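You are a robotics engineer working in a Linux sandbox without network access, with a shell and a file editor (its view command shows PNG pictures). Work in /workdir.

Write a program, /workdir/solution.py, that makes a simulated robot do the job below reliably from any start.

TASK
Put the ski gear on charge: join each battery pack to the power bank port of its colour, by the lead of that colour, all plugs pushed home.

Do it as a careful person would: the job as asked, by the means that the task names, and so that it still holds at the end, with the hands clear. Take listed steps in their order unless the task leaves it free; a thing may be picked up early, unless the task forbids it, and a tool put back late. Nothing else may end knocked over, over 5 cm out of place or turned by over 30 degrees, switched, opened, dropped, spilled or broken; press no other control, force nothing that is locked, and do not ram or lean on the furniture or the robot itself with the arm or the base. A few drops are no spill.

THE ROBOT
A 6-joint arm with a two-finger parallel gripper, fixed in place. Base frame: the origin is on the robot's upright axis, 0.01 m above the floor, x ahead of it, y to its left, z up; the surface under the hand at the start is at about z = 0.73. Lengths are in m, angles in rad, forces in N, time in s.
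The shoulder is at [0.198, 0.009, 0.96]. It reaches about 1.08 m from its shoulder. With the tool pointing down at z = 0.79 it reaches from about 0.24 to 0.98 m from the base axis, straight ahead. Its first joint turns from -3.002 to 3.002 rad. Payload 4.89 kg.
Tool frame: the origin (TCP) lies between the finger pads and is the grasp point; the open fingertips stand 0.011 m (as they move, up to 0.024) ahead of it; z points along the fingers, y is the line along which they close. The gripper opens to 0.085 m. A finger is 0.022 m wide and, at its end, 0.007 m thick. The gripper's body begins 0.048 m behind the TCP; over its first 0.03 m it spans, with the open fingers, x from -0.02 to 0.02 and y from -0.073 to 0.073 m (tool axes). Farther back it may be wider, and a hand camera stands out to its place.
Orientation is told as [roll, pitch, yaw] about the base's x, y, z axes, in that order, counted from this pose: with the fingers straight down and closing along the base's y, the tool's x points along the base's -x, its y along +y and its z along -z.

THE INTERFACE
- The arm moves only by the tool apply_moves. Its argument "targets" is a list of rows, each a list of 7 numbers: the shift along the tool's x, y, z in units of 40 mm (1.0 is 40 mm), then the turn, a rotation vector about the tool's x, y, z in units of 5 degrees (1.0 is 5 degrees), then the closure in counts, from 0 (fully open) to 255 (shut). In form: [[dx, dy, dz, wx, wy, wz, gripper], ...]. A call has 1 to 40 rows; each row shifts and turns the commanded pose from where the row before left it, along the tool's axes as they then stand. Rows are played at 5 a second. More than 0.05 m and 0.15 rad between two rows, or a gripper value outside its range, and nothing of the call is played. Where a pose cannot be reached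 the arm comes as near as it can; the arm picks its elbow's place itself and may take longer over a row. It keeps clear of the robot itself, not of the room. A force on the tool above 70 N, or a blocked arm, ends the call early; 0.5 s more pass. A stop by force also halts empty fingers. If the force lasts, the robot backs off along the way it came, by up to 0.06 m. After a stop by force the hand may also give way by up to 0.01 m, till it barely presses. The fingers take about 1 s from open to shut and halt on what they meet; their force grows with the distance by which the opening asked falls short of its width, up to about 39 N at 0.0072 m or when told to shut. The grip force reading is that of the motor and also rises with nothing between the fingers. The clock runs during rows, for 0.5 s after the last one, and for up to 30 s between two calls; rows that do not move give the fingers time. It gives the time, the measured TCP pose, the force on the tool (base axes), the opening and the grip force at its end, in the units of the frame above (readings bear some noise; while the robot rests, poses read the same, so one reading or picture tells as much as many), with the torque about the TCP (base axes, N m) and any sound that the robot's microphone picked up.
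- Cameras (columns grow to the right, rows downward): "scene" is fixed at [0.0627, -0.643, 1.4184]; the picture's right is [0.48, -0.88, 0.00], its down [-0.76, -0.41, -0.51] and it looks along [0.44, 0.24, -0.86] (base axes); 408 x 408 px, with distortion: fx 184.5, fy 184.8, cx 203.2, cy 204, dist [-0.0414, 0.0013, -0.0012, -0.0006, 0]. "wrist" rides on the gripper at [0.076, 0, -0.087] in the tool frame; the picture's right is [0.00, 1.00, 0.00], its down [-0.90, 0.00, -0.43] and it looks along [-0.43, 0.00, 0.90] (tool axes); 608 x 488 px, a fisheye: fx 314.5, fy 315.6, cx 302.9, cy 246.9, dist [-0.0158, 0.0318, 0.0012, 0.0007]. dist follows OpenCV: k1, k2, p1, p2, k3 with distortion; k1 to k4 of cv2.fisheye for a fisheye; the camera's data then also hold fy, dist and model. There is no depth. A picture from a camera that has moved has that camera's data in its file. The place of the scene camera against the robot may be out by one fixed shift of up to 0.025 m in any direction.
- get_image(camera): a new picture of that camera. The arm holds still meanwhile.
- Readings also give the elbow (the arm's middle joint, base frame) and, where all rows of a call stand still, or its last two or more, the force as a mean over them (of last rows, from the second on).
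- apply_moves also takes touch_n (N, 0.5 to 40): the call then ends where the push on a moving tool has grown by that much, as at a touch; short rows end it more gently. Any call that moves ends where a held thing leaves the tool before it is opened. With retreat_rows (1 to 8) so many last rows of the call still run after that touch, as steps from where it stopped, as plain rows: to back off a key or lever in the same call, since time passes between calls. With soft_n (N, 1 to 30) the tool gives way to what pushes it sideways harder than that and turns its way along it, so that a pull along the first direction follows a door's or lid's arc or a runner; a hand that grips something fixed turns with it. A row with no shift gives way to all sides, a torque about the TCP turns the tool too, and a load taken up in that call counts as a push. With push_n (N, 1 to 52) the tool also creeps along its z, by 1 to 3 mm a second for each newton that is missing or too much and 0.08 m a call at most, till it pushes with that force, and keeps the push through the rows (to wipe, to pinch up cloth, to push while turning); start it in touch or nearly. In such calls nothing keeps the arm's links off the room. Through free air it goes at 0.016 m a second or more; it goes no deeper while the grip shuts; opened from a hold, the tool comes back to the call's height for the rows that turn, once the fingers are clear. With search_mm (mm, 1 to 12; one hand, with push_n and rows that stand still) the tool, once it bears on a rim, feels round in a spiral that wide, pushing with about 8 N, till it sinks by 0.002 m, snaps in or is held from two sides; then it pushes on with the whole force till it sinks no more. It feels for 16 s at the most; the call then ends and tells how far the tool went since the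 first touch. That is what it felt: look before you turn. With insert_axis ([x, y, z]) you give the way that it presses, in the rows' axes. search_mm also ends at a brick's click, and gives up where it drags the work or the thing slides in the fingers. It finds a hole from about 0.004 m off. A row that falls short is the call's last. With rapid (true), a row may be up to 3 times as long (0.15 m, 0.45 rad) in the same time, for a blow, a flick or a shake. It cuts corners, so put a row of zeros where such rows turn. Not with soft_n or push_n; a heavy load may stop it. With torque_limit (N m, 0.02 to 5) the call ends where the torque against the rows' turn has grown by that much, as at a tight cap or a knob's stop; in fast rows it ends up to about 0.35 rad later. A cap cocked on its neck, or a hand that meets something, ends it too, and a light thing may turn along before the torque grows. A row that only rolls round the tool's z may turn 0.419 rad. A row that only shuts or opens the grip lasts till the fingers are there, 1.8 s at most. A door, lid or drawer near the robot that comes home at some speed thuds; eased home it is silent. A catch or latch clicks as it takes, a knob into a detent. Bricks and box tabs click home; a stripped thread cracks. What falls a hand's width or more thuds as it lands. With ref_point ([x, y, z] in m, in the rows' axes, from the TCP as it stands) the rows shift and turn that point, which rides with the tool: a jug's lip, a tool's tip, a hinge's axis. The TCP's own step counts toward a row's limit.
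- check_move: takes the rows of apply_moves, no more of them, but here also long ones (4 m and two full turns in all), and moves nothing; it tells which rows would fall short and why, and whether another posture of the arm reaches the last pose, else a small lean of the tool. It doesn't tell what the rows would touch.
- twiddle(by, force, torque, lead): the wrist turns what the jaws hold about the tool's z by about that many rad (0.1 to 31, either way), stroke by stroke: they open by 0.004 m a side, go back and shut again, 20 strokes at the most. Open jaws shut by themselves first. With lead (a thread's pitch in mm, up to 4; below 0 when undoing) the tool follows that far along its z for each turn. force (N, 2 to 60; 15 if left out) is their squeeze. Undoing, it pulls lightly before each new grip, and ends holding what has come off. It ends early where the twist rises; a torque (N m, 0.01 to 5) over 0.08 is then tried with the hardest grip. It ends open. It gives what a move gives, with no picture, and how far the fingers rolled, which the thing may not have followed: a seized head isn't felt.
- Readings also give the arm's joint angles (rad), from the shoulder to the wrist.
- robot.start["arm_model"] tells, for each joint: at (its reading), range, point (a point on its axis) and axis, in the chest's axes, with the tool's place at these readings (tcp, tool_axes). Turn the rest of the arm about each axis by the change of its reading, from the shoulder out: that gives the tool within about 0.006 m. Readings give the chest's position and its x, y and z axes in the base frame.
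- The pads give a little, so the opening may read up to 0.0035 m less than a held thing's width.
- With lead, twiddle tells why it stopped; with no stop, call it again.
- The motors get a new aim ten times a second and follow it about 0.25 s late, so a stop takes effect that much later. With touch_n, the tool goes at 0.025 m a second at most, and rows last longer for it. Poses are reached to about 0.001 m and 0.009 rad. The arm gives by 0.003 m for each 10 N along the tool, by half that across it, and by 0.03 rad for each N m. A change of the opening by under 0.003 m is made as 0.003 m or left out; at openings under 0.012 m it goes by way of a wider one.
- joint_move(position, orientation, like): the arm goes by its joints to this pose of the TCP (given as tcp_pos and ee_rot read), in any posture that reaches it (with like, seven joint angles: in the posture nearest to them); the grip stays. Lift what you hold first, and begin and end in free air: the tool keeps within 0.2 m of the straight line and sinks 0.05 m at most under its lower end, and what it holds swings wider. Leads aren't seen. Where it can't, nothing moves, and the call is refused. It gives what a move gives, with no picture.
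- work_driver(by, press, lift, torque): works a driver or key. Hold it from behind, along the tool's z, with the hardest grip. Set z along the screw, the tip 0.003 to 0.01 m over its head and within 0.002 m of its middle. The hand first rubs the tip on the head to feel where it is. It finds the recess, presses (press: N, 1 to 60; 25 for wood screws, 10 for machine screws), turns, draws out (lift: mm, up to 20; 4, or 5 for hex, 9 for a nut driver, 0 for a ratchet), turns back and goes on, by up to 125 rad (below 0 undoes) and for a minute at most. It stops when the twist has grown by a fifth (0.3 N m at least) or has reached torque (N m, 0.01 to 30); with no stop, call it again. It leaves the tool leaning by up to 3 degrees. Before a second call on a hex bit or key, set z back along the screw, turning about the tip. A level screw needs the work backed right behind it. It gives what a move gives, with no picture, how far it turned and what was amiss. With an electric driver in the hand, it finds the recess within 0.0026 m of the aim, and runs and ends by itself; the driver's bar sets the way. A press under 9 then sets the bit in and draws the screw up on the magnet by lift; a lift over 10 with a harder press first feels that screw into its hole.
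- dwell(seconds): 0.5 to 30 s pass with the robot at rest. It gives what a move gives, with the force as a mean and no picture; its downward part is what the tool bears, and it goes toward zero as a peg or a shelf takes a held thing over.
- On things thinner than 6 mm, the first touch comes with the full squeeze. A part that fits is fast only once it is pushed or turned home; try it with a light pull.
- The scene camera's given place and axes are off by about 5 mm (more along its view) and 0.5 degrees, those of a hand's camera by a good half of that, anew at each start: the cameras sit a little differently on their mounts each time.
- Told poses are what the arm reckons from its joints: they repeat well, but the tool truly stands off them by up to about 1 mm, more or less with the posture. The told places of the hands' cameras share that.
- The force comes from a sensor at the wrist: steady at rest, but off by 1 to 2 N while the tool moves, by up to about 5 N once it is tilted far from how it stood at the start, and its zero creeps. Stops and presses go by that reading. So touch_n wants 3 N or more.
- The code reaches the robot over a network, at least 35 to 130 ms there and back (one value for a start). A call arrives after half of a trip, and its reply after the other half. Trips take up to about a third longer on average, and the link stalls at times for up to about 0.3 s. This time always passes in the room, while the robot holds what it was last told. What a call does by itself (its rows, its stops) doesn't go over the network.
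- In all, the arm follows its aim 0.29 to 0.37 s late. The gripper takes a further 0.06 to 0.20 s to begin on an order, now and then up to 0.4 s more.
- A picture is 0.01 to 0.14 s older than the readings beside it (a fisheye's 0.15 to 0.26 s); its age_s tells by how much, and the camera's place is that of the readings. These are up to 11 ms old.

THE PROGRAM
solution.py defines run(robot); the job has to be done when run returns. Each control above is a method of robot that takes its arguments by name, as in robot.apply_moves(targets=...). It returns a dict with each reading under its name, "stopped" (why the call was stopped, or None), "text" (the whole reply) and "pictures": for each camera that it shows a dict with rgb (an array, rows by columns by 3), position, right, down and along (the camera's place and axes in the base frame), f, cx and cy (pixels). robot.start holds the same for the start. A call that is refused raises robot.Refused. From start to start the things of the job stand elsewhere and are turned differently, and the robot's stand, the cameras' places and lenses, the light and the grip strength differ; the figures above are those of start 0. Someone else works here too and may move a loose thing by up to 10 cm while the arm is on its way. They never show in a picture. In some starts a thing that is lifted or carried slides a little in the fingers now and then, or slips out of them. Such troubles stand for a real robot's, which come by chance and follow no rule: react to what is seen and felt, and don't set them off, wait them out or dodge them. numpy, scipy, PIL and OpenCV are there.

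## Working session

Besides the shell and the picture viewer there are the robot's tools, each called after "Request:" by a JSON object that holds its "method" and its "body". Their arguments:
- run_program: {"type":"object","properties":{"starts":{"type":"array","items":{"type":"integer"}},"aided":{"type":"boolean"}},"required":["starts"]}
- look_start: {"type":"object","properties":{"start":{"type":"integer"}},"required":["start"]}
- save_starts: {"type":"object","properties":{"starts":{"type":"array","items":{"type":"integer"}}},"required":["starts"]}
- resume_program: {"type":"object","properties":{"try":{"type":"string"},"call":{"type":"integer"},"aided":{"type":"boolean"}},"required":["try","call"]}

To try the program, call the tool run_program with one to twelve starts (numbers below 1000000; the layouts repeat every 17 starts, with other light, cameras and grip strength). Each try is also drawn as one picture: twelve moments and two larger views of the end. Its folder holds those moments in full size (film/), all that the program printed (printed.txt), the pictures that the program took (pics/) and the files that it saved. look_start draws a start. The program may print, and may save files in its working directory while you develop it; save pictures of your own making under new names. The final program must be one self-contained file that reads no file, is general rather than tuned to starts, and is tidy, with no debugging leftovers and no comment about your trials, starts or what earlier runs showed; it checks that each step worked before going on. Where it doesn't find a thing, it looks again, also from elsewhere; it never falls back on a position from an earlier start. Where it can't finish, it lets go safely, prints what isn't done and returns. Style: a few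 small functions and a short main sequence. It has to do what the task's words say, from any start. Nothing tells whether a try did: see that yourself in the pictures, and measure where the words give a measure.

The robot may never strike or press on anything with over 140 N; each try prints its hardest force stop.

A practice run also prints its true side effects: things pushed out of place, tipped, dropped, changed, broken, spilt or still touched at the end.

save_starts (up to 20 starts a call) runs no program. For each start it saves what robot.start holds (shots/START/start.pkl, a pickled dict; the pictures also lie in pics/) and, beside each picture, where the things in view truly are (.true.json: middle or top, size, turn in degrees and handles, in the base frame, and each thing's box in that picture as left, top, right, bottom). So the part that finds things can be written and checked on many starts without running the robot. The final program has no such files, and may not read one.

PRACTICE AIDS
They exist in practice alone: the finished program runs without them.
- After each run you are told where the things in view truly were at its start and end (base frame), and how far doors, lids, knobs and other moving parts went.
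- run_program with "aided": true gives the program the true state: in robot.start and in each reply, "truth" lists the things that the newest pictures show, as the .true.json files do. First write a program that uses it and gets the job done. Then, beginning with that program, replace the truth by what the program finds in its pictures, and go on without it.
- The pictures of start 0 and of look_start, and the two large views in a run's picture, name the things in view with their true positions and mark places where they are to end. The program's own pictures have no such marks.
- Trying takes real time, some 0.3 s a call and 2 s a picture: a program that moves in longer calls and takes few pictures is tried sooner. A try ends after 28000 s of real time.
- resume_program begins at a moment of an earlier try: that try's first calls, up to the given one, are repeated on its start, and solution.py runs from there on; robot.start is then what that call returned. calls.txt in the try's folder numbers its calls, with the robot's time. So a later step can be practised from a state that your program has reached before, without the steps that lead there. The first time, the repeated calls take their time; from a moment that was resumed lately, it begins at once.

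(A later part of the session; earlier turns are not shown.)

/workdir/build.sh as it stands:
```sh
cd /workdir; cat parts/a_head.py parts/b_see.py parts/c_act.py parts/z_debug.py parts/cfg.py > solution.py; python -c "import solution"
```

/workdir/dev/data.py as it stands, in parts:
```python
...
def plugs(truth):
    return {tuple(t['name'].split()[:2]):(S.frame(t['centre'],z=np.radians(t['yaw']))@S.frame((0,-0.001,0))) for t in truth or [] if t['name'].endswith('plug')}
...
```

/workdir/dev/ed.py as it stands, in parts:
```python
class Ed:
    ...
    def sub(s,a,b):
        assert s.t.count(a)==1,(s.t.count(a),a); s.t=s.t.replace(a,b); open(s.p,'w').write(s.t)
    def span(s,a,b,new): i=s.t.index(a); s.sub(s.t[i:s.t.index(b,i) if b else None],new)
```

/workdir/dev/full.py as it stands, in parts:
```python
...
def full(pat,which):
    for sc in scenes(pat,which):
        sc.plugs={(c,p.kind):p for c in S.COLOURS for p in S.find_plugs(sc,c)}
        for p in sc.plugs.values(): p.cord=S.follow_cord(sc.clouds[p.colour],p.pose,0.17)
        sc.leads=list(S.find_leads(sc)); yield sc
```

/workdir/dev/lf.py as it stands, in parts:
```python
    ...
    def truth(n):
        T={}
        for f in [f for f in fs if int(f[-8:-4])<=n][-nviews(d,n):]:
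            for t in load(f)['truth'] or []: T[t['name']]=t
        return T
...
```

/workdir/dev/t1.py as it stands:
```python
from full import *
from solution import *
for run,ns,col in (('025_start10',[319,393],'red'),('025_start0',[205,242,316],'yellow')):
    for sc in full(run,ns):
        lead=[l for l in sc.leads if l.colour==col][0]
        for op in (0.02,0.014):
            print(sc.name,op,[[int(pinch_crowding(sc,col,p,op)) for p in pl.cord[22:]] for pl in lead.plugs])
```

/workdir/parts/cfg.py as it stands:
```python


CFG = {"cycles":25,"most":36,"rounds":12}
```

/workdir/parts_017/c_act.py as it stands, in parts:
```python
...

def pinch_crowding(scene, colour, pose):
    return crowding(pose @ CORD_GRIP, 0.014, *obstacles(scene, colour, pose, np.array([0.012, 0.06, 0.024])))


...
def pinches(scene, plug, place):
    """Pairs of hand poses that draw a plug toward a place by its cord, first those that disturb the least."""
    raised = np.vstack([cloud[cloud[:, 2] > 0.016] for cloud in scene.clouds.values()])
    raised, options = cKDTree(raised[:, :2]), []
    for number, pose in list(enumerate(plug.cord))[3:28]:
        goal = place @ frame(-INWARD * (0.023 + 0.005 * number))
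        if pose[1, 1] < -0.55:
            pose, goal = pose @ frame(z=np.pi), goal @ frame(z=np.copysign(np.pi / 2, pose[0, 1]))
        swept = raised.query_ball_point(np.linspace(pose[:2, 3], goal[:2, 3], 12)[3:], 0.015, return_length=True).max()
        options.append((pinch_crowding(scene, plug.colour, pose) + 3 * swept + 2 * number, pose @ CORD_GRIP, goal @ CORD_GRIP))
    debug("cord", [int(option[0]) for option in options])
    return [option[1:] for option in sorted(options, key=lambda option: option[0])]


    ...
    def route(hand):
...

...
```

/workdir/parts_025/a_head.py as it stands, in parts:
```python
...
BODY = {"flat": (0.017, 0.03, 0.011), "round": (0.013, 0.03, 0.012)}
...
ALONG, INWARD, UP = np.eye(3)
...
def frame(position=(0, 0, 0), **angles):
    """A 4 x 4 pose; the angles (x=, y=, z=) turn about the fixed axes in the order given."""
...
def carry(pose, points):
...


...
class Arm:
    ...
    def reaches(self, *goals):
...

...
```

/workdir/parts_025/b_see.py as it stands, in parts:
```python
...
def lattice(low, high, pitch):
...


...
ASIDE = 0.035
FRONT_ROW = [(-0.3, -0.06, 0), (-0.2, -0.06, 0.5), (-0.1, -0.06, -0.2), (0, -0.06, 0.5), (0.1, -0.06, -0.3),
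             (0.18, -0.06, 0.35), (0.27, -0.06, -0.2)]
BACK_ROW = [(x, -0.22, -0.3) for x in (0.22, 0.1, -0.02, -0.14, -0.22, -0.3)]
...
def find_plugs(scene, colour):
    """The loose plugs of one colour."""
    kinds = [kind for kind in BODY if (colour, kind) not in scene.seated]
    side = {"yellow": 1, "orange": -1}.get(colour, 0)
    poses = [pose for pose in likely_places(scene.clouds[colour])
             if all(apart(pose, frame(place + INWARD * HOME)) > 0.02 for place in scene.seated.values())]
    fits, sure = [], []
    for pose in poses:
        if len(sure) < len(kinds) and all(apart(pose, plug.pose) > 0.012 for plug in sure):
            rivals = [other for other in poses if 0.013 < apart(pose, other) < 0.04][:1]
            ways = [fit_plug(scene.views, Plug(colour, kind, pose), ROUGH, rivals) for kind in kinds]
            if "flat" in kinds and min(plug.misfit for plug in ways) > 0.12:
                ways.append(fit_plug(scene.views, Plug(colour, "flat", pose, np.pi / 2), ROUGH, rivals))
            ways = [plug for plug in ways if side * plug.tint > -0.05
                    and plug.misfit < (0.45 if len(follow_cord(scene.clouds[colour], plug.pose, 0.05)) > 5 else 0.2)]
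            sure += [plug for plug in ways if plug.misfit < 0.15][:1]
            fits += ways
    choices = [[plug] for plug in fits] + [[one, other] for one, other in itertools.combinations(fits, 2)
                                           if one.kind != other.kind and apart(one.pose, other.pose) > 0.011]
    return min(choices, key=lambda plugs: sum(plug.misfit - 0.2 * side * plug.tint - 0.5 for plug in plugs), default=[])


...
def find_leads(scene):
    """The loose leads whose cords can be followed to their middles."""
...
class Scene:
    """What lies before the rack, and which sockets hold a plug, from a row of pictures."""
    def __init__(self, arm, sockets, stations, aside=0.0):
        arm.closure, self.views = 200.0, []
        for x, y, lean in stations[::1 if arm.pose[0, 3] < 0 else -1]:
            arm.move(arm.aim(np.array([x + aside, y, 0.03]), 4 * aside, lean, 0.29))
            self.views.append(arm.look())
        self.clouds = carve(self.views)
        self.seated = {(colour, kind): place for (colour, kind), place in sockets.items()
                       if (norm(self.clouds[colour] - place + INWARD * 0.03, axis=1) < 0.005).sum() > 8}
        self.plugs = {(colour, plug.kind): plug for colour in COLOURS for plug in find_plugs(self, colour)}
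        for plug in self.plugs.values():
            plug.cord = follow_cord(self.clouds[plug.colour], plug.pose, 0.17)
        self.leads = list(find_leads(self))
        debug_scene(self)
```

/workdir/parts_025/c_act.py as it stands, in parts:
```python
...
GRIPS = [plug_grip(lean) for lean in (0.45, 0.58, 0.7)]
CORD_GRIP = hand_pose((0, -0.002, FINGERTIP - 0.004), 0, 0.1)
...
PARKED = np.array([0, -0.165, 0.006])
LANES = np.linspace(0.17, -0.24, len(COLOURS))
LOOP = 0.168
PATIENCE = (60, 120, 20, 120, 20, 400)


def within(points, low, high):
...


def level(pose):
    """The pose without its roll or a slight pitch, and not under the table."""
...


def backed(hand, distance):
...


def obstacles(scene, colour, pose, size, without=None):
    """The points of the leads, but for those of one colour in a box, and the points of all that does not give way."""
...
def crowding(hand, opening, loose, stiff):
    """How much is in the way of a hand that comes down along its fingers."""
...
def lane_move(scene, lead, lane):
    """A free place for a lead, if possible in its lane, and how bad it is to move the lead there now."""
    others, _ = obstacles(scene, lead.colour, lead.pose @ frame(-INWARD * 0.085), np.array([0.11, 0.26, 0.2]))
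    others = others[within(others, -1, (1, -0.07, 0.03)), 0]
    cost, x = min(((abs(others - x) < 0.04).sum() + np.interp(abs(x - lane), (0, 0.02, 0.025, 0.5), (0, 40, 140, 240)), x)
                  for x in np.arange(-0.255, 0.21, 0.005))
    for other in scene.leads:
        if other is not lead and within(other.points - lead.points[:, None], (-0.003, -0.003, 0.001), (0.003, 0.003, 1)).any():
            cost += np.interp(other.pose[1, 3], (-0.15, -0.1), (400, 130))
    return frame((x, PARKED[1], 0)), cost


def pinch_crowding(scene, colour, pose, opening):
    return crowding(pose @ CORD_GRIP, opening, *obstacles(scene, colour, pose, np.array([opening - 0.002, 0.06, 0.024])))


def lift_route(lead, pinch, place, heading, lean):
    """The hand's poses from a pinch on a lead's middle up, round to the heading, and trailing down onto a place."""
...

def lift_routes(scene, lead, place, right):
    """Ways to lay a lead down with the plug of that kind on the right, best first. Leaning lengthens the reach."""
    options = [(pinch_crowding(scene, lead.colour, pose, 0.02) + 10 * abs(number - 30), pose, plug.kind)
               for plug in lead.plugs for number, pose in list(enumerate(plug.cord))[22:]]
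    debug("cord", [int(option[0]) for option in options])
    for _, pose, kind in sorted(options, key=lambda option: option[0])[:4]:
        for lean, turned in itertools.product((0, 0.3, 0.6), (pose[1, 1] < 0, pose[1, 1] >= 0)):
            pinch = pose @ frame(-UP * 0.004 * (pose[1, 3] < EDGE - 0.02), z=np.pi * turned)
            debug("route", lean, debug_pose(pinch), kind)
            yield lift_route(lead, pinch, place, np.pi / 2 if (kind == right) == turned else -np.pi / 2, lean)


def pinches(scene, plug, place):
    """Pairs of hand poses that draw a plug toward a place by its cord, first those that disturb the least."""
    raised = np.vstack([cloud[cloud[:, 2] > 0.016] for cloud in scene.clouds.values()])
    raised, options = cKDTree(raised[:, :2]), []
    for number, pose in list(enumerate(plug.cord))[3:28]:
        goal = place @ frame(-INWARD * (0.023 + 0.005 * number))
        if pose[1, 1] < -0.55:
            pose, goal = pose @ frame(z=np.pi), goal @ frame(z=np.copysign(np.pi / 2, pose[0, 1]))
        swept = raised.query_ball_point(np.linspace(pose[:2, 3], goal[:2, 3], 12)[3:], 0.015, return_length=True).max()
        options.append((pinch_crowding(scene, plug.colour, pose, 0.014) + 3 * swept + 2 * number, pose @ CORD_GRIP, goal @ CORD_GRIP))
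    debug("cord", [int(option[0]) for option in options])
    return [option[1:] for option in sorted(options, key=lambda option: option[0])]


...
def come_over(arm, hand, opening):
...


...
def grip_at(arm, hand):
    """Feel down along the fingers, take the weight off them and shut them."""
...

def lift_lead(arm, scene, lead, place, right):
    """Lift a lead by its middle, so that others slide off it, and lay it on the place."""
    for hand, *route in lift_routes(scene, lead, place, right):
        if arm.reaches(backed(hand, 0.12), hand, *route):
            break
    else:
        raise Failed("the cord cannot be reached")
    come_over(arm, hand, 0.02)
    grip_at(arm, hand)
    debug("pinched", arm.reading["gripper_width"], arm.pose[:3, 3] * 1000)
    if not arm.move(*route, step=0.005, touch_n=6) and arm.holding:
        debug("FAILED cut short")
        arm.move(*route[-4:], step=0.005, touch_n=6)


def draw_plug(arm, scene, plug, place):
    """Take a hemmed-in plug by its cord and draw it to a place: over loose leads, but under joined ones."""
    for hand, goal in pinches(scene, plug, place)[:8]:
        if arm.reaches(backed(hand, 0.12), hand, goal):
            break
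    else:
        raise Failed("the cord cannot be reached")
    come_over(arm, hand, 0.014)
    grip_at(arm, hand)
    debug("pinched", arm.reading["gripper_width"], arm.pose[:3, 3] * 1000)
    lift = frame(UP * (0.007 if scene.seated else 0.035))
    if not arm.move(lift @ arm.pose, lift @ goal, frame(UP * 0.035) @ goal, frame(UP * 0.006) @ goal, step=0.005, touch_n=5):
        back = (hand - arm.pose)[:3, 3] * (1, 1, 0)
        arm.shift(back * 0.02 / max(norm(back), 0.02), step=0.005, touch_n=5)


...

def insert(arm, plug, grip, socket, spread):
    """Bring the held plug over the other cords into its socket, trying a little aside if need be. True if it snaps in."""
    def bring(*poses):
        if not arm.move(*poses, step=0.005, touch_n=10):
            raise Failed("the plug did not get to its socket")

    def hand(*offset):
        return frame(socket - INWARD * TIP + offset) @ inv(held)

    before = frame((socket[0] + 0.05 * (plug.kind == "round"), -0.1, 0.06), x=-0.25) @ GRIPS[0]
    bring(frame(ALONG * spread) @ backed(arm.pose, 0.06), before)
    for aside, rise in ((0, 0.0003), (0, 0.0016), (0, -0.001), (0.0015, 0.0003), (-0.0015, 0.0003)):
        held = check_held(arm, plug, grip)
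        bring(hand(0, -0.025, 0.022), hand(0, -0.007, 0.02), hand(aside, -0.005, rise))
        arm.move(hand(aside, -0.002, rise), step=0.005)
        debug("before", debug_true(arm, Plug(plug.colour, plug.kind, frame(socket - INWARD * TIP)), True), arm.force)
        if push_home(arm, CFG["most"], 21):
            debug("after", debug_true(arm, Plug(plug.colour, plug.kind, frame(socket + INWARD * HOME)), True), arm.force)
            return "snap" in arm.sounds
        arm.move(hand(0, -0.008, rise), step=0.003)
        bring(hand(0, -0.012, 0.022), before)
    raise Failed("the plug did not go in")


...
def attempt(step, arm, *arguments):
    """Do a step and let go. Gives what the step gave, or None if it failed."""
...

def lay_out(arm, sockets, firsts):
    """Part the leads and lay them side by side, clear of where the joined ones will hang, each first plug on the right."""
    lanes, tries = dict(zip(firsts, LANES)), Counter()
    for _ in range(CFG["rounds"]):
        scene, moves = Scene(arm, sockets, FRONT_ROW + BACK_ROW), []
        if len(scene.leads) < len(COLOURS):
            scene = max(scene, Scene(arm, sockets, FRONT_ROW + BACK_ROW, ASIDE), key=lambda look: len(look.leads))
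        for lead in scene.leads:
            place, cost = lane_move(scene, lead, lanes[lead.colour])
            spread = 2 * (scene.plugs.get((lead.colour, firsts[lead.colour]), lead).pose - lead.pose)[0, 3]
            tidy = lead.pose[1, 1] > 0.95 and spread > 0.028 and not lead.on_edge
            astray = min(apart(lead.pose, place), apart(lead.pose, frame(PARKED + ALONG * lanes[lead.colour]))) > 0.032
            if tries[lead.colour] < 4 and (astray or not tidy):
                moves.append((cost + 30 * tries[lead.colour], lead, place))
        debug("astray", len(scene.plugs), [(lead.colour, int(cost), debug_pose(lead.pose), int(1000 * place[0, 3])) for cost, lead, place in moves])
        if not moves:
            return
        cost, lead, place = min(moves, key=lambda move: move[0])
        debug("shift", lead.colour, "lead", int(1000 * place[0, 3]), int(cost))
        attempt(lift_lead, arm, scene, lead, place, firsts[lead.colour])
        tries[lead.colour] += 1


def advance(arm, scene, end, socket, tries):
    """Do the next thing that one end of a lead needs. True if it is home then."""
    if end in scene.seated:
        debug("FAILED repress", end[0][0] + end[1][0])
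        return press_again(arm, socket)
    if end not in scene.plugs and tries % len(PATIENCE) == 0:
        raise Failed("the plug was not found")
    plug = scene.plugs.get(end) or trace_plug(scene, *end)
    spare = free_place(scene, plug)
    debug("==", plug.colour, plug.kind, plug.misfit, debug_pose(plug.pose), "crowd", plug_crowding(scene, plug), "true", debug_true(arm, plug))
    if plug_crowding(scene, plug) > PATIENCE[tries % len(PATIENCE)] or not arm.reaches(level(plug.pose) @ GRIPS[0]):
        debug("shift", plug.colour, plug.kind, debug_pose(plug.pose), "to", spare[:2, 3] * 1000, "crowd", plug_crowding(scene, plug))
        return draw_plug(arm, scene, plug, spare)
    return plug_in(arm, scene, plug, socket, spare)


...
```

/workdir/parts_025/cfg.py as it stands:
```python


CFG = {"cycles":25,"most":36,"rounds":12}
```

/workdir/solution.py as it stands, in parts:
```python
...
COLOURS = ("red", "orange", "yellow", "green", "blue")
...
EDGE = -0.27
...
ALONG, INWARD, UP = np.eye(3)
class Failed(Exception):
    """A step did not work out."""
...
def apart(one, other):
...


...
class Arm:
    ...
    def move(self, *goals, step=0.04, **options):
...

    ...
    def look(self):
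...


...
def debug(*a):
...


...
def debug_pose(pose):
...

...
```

```bash
cd /workdir/dev && cat > e.py <<'E'
from ed import *
b=Ed('parts/b_see.py')
b.sub('''sure += [plug for plug in ways if plug.misfit < 0.15][:1]''','''sure += [plug for plug in ways if plug.misfit < 0.15 and side * plug.tint >= 0.12 * abs(side)][:1]''')
b.sub('''sum(plug.misfit - 0.2 * side * plug.tint - 0.5 for plug in plugs), default=[])''','''sum(plug.misfit + 0.07 * plug.roll - 0.3 * side * plug.tint - 0.5 for plug in plugs), default=[])''')
c=Ed('parts/c_act.py')
c.sub('''    return crowding(pose @ CORD_GRIP, opening, *obstacles(scene, colour, pose, np.array([opening - 0.002, 0.06, 0.024])))
''','''    """How hard it is to pinch a cord there. A finger that lands on a plug does not get down to the cord."""
    loose, stiff = obstacles(scene, colour, pose, np.array([opening - 0.002, 0.06, 0.024]))
    tops = [carry(level(plug.pose), lattice((-0.5, -0.5, 0.5), (0.5, 0.5, 0.5), 0.1) * BODY[plug.kind]) for plug in scene.plugs.values()]
    return crowding(pose @ CORD_GRIP, opening, loose, np.vstack([stiff, *tops]))
''')
c.sub('''    before = frame((socket[0] + 0.05 * (plug.kind == "round"), -0.1, 0.06), x=-0.25) @ GRIPS[0]
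    bring(frame(ALONG * spread) @ backed(arm.pose, 0.06), before)
''','''    lifted, before = way_up(arm, plug, socket, spread)
    bring(lifted, before)
''')
c.sub('''def insert(''','''def way_up(arm, plug, socket, spread):
    """The hand's poses from the table to before a socket. A round plug swings out to the right, as far as the arm can."""
    lifted, before = backed(arm.pose, 0.06), frame((socket[0], -0.1, 0.06), x=-0.25) @ GRIPS[0]
    wide = frame(ALONG * 0.05 * (plug.kind == "round")) @ before
    ways = [(frame(ALONG * spread) @ lifted, wide), (wide, wide), (before, before)]
    return next((way for way in ways if arm.reaches(*way)), (lifted, before))


def insert(''')
E
python e.py; cd .. && sh build.sh; cd dev; python t1.py | grep -v bend; cat lf.py
```

```text
025_start10:319 0.02 [[1412, 1598, 1617, 1498, 1270, 938, 645, 355, 213, 102, 75], [60, 65, 60, 60, 45, 70, 80, 75, 75, 110, 147]]
025_start10:319 0.014 [[1042, 1175, 1226, 1116, 919, 639, 388, 201, 97, 57, 35], [15, 20, 10, 0, 0, 0, 20, 25, 31, 61, 80]]
025_start10:393 0.02 [[80, 95, 100, 95, 110, 140, 140, 145, 156, 223, 369], [908, 1155, 1351, 1350, 1294, 1118, 982, 735, 459, 290, 146]]
025_start10:393 0.014 [[30, 35, 20, 30, 25, 55, 70, 75, 90, 116, 196], [612, 798, 958, 970, 975, 768, 642, 459, 238, 137, 80]]
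025_start0:205 0.02 [[565, 413, 268, 185, 135, 120, 110, 90, 106, 151, 263], [182, 265, 341, 393, 387, 417, 430, 437, 376, 271, 176]]
025_start0:205 0.014 [[330, 230, 150, 115, 91, 74, 56, 48, 51, 89, 192], [100, 145, 180, 202, 238, 266, 276, 275, 250, 161, 100]]
025_start0:242 0.02 [[65, 80, 98, 132, 196, 286, 268, 341, 329, 223, 186], [1013, 787, 579, 397, 280, 205, 141, 131, 111, 144, 213]]
025_start0:242 0.014 [[30, 40, 45, 56, 114, 193, 179, 216, 214, 119, 84], [706, 536, 342, 224, 140, 101, 90, 78, 57, 77, 128]]
025_start0:316 0.02 [[50, 85, 100, 119, 170, 256, 325, 356, 390, 336, 274], [1141, 911, 673, 519, 381, 299, 211, 199, 209, 235, 310]]
025_start0:316 0.014 [[25, 45, 45, 55, 94, 173, 234, 249, 250, 220, 156], [827, 611, 445, 309, 194, 155, 116, 108, 104, 147, 220]]
# lf.py runs : outcome of each lift (truth)
from data import *
import re
num=lambda s:[float(x) for x in re.findall(r'-?\d+\.?\d*(?:e-?\d+)?',s)]
for d,rack,sockets,mount,fs in runs(sys.argv[1]):
    L=open(d+'/log.txt').read().split('\n'); scenes=[int(re.match(r'\[(\d+)',l)[1]) for l in L if '] scene' in l]
    def truth(n):
        T={}
        for f in [f for f in fs if int(f[-8:-4])<=n][-nviews(d,n):]:
            for t in load(f)['truth'] or []: T[t['name']]=t
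        return T
    out=[]
    for i,l in enumerate(L):
        m=re.match(r'\[(\d+)\] shift (\w+) lead',l)
        if not m: continue
        n=int(m[1]); c=m[2]; nx=[s for s in scenes if s>n]
        if not nx: continue
        seg=[x for x in L[i:] if x and int(re.match(r'\[(\d+)',x)[1])<nx[0]]
        p=[num(x)[1:] for x in seg if '] pinched' in x]
        if not p: out.append(c[0]+':--'); continue
        A,B=truth(n),truth(nx[0]); g=lambda T,k:S.carry(np.linalg.inv(rack),T[f'{c} {k} plug']['centre'])*1000
        try: a,b=g(A,'round')-g(A,'flat'),g(B,'round')-g(B,'flat')
        except KeyError: out.append(c[0]+':gone'); continue
        P=np.array(p[0][1:4]); off=np.linalg.norm(P-g(A,'round'))-np.linalg.norm(P-g(A,'flat'))
        out.append(f"{c[0]}:{np.linalg.norm(a):.0f},{off:+.0f}>{b[0]:.0f},{b[1]:+.0f}"+('Z' if g(B,'flat')[2]>7.3 else '')+('S' if any('stopped' in x for x in seg) else ''))
    print(d.split('start')[-1],(S.carry(np.linalg.inv(rack),np.zeros(3))[:2]*1000).round(),' '.join(out))
```

```bash
cd /workdir/dev && cat > e.py <<'E'
from ed import *
c=Ed('parts/c_act.py')
c.span('def lift_routes','def pinches','''def lift_routes(scene, lead, place, right, misses):
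    """Ways to lay a lead down with the plug of that kind on the right, best first, each with its opening.

    After a miss the pinch goes farther from the middle. Leaning lengthens the reach.
    """
    options = [(pinch_crowding(scene, lead.colour, pose) + 10 * abs(number - 30 + 4 * misses), pose, plug.kind)
               for plug in lead.plugs for number, pose in list(enumerate(plug.cord))[22 - 2 * misses:]]
    debug("cord", [int(option[0]) for option in options])
    for _, pose, kind in sorted(options, key=lambda option: option[0])[:4]:
        overhangs = pose[1, 3] < EDGE - 0.02
        for lean, turned in itertools.product((0, 0.3, 0.6), (pose[1, 1] < 0, pose[1, 1] >= 0)):
            pinch, heading = pose @ frame(-UP * 0.004 * overhangs, z=np.pi * turned), np.pi * (((kind == right) == turned) - 0.5)
            debug("route", lean, debug_pose(pinch), kind)
            yield lift_route(lead, pinch, place, heading, lean), PINCH + 0.006 * overhangs


''')
c.sub('def pinch_crowding(scene, colour, pose, opening):','def pinch_crowding(scene, colour, pose):')
c.sub('np.array([opening - 0.002, 0.06, 0.024])','np.array([PINCH - 0.002, 0.06, 0.024])')
c.sub('crowding(pose @ CORD_GRIP, opening, loose','crowding(pose @ CORD_GRIP, PINCH, loose')
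c.sub('pinch_crowding(scene, plug.colour, pose, 0.014)','pinch_crowding(scene, plug.colour, pose)')
c.sub('come_over(arm, hand, 0.014)','come_over(arm, hand, PINCH)')
c.sub('LOOP = 0.168\n','LOOP = 0.168\nPINCH = 0.014\n')
c.span('def lift_lead','def draw_plug','''def lift_lead(arm, routes):
    """Lift a lead by its middle, so that others slide off it, and lay it down. True if it was got hold of."""
    for (hand, *route), opening in routes:
        if arm.reaches(backed(hand, 0.12), hand, *route):
            break
    else:
        raise Failed("the cord cannot be reached")
    come_over(arm, hand, opening)
    grip_at(arm, hand)
    debug("pinched", arm.reading["gripper_width"], arm.pose[:3, 3] * 1000)
    if not arm.move(*route, step=0.005, touch_n=6) and arm.holding:
        debug("FAILED cut short")
        arm.move(*route[-4:], step=0.005, touch_n=6)
    return True


''')
c.span('def lay_out','def advance','''def lies_well(lead, first, places):
    """Whether a lead lies open and flat on one of the places, pointing at the rack, with its first plug on the right."""
    spread = np.mean([(plug.pose - lead.pose)[0, 3] * (2 if plug.kind == first else -2) for plug in lead.plugs])
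    rolled = any(plug.roll or abs(plug.pose[2, 0]) > 0.5 for plug in lead.plugs if plug.kind == "flat")
    placed = any(within((lead.pose - place)[:2, 3], (-0.03, -0.045), 0.03) for place in places)
    return placed and lead.pose[1, 1] > 0.95 and spread > 0.028 and not lead.on_edge and not rolled


def lay_out(arm, sockets, firsts):
    """Part the leads and lay them side by side, clear of where the joined ones will hang."""
    lanes, lifts, misses = dict(zip(firsts, LANES)), Counter(), Counter()
    for _ in range(CFG["rounds"]):
        scene, moves = Scene(arm, sockets, FRONT_ROW + BACK_ROW), []
        if len(scene.leads) < len(COLOURS):
            scene = max(scene, Scene(arm, sockets, FRONT_ROW + BACK_ROW, ASIDE), key=lambda look: len(look.leads))
        for colour, lead in scene.leads.items():
            place, cost = lane_move(scene, lead, lanes[colour])
            if max(lifts[colour], misses[colour]) < 4 and not lies_well(lead, firsts[colour], (place, frame(PARKED + ALONG * lanes[colour]))):
                moves.append((cost + 30 * (lifts[colour] + misses[colour]), colour, place))
        debug("astray", len(scene.plugs), [(colour, int(cost), debug_pose(scene.leads[colour].pose), int(1000 * place[0, 3])) for cost, colour, place in moves])
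        if not moves:
            return
        cost, colour, place = min(moves)
        debug("shift", colour, "lead", int(1000 * place[0, 3]), int(cost))
        if attempt(lift_lead, arm, lift_routes(scene, scene.leads[colour], place, firsts[colour], misses[colour])):
            lifts[colour], misses[colour] = lifts[colour] + 1, 0
        else:
            misses[colour] += 1


''')
c.sub('for other in scene.leads:','for other in scene.leads.values():')
b=Ed('parts/b_see.py')
b.sub('self.leads = list(find_leads(self))','self.leads = {lead.colour: lead for lead in find_leads(self)}')
f=Ed('dev/full.py'); f.sub('sc.leads=list(S.find_leads(sc))','sc.leads={l.colour:l for l in S.find_leads(sc)}')
E
python e.py; cd .. && printf '\n\nCFG = {"cycles":30,"most":36,"rounds":18}\n' > parts/cfg.py && sh build.sh; cd dev; cat > ev.py <<'E'
# ev.py pat step : perception errors against truth
from full import *
from solution import *
from multiprocessing import Pool
def one(d):
    out=[];n=0
    ss=sorted(glob.glob(d+'/s[0-9]*.pkl'))
    for sc in full(d.split('/')[-1],[int(s[-8:-4]) for s in ss[::int(sys.argv[2])]]):
        n+=1
        for k,t in sc.truth.items():
            if k in sc.seated: continue
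            p=sc.plugs.get(k)
            if p is None: out.append(f"{sc.name.split(':')[1]}:{k[0][0]}{k[1][0]}-")
            elif apart(p.pose,t)>0.007:
                o=min(sc.truth,key=lambda j:apart(sc.truth[j],p.pose)); out.append(f"{sc.name.split(':')[1]}:{k[0][0]}{k[1][0]}@"+(o[0][0]+o[1][0] if apart(sc.truth[o],p.pose)<.007 else '?'))
            elif k[1]=='flat' and (p.roll or abs(p.pose[2,0])>.5): out.append(f"{sc.name.split(':')[1]}:{k[0][0]}roll(z{t[2,3]*1000:.1f})")
    return d.split('/')[-1],n,' '.join(out)
with Pool(2) as P:
    for r in P.imap(one,sorted(glob.glob('/workdir/runs/'+sys.argv[1]))): print(*r,flush=True)
E
time OMP_NUM_THREADS=1 timeout 570 python ev.py '025*' 3
```

```text
025_start0 12 
025_start10 13 1081:oroll(z9.6) 1175:oroll(z9.6) 1253:oroll(z9.6)
025_start11 9 
025_start12 7 
025_start13 6 
025_start15 7 
025_start3 6 
025_start4 11 
025_start5 10 
025_start6 9 
real	3m43.063s
user	6m32.565s
sys	0m13.389s
```

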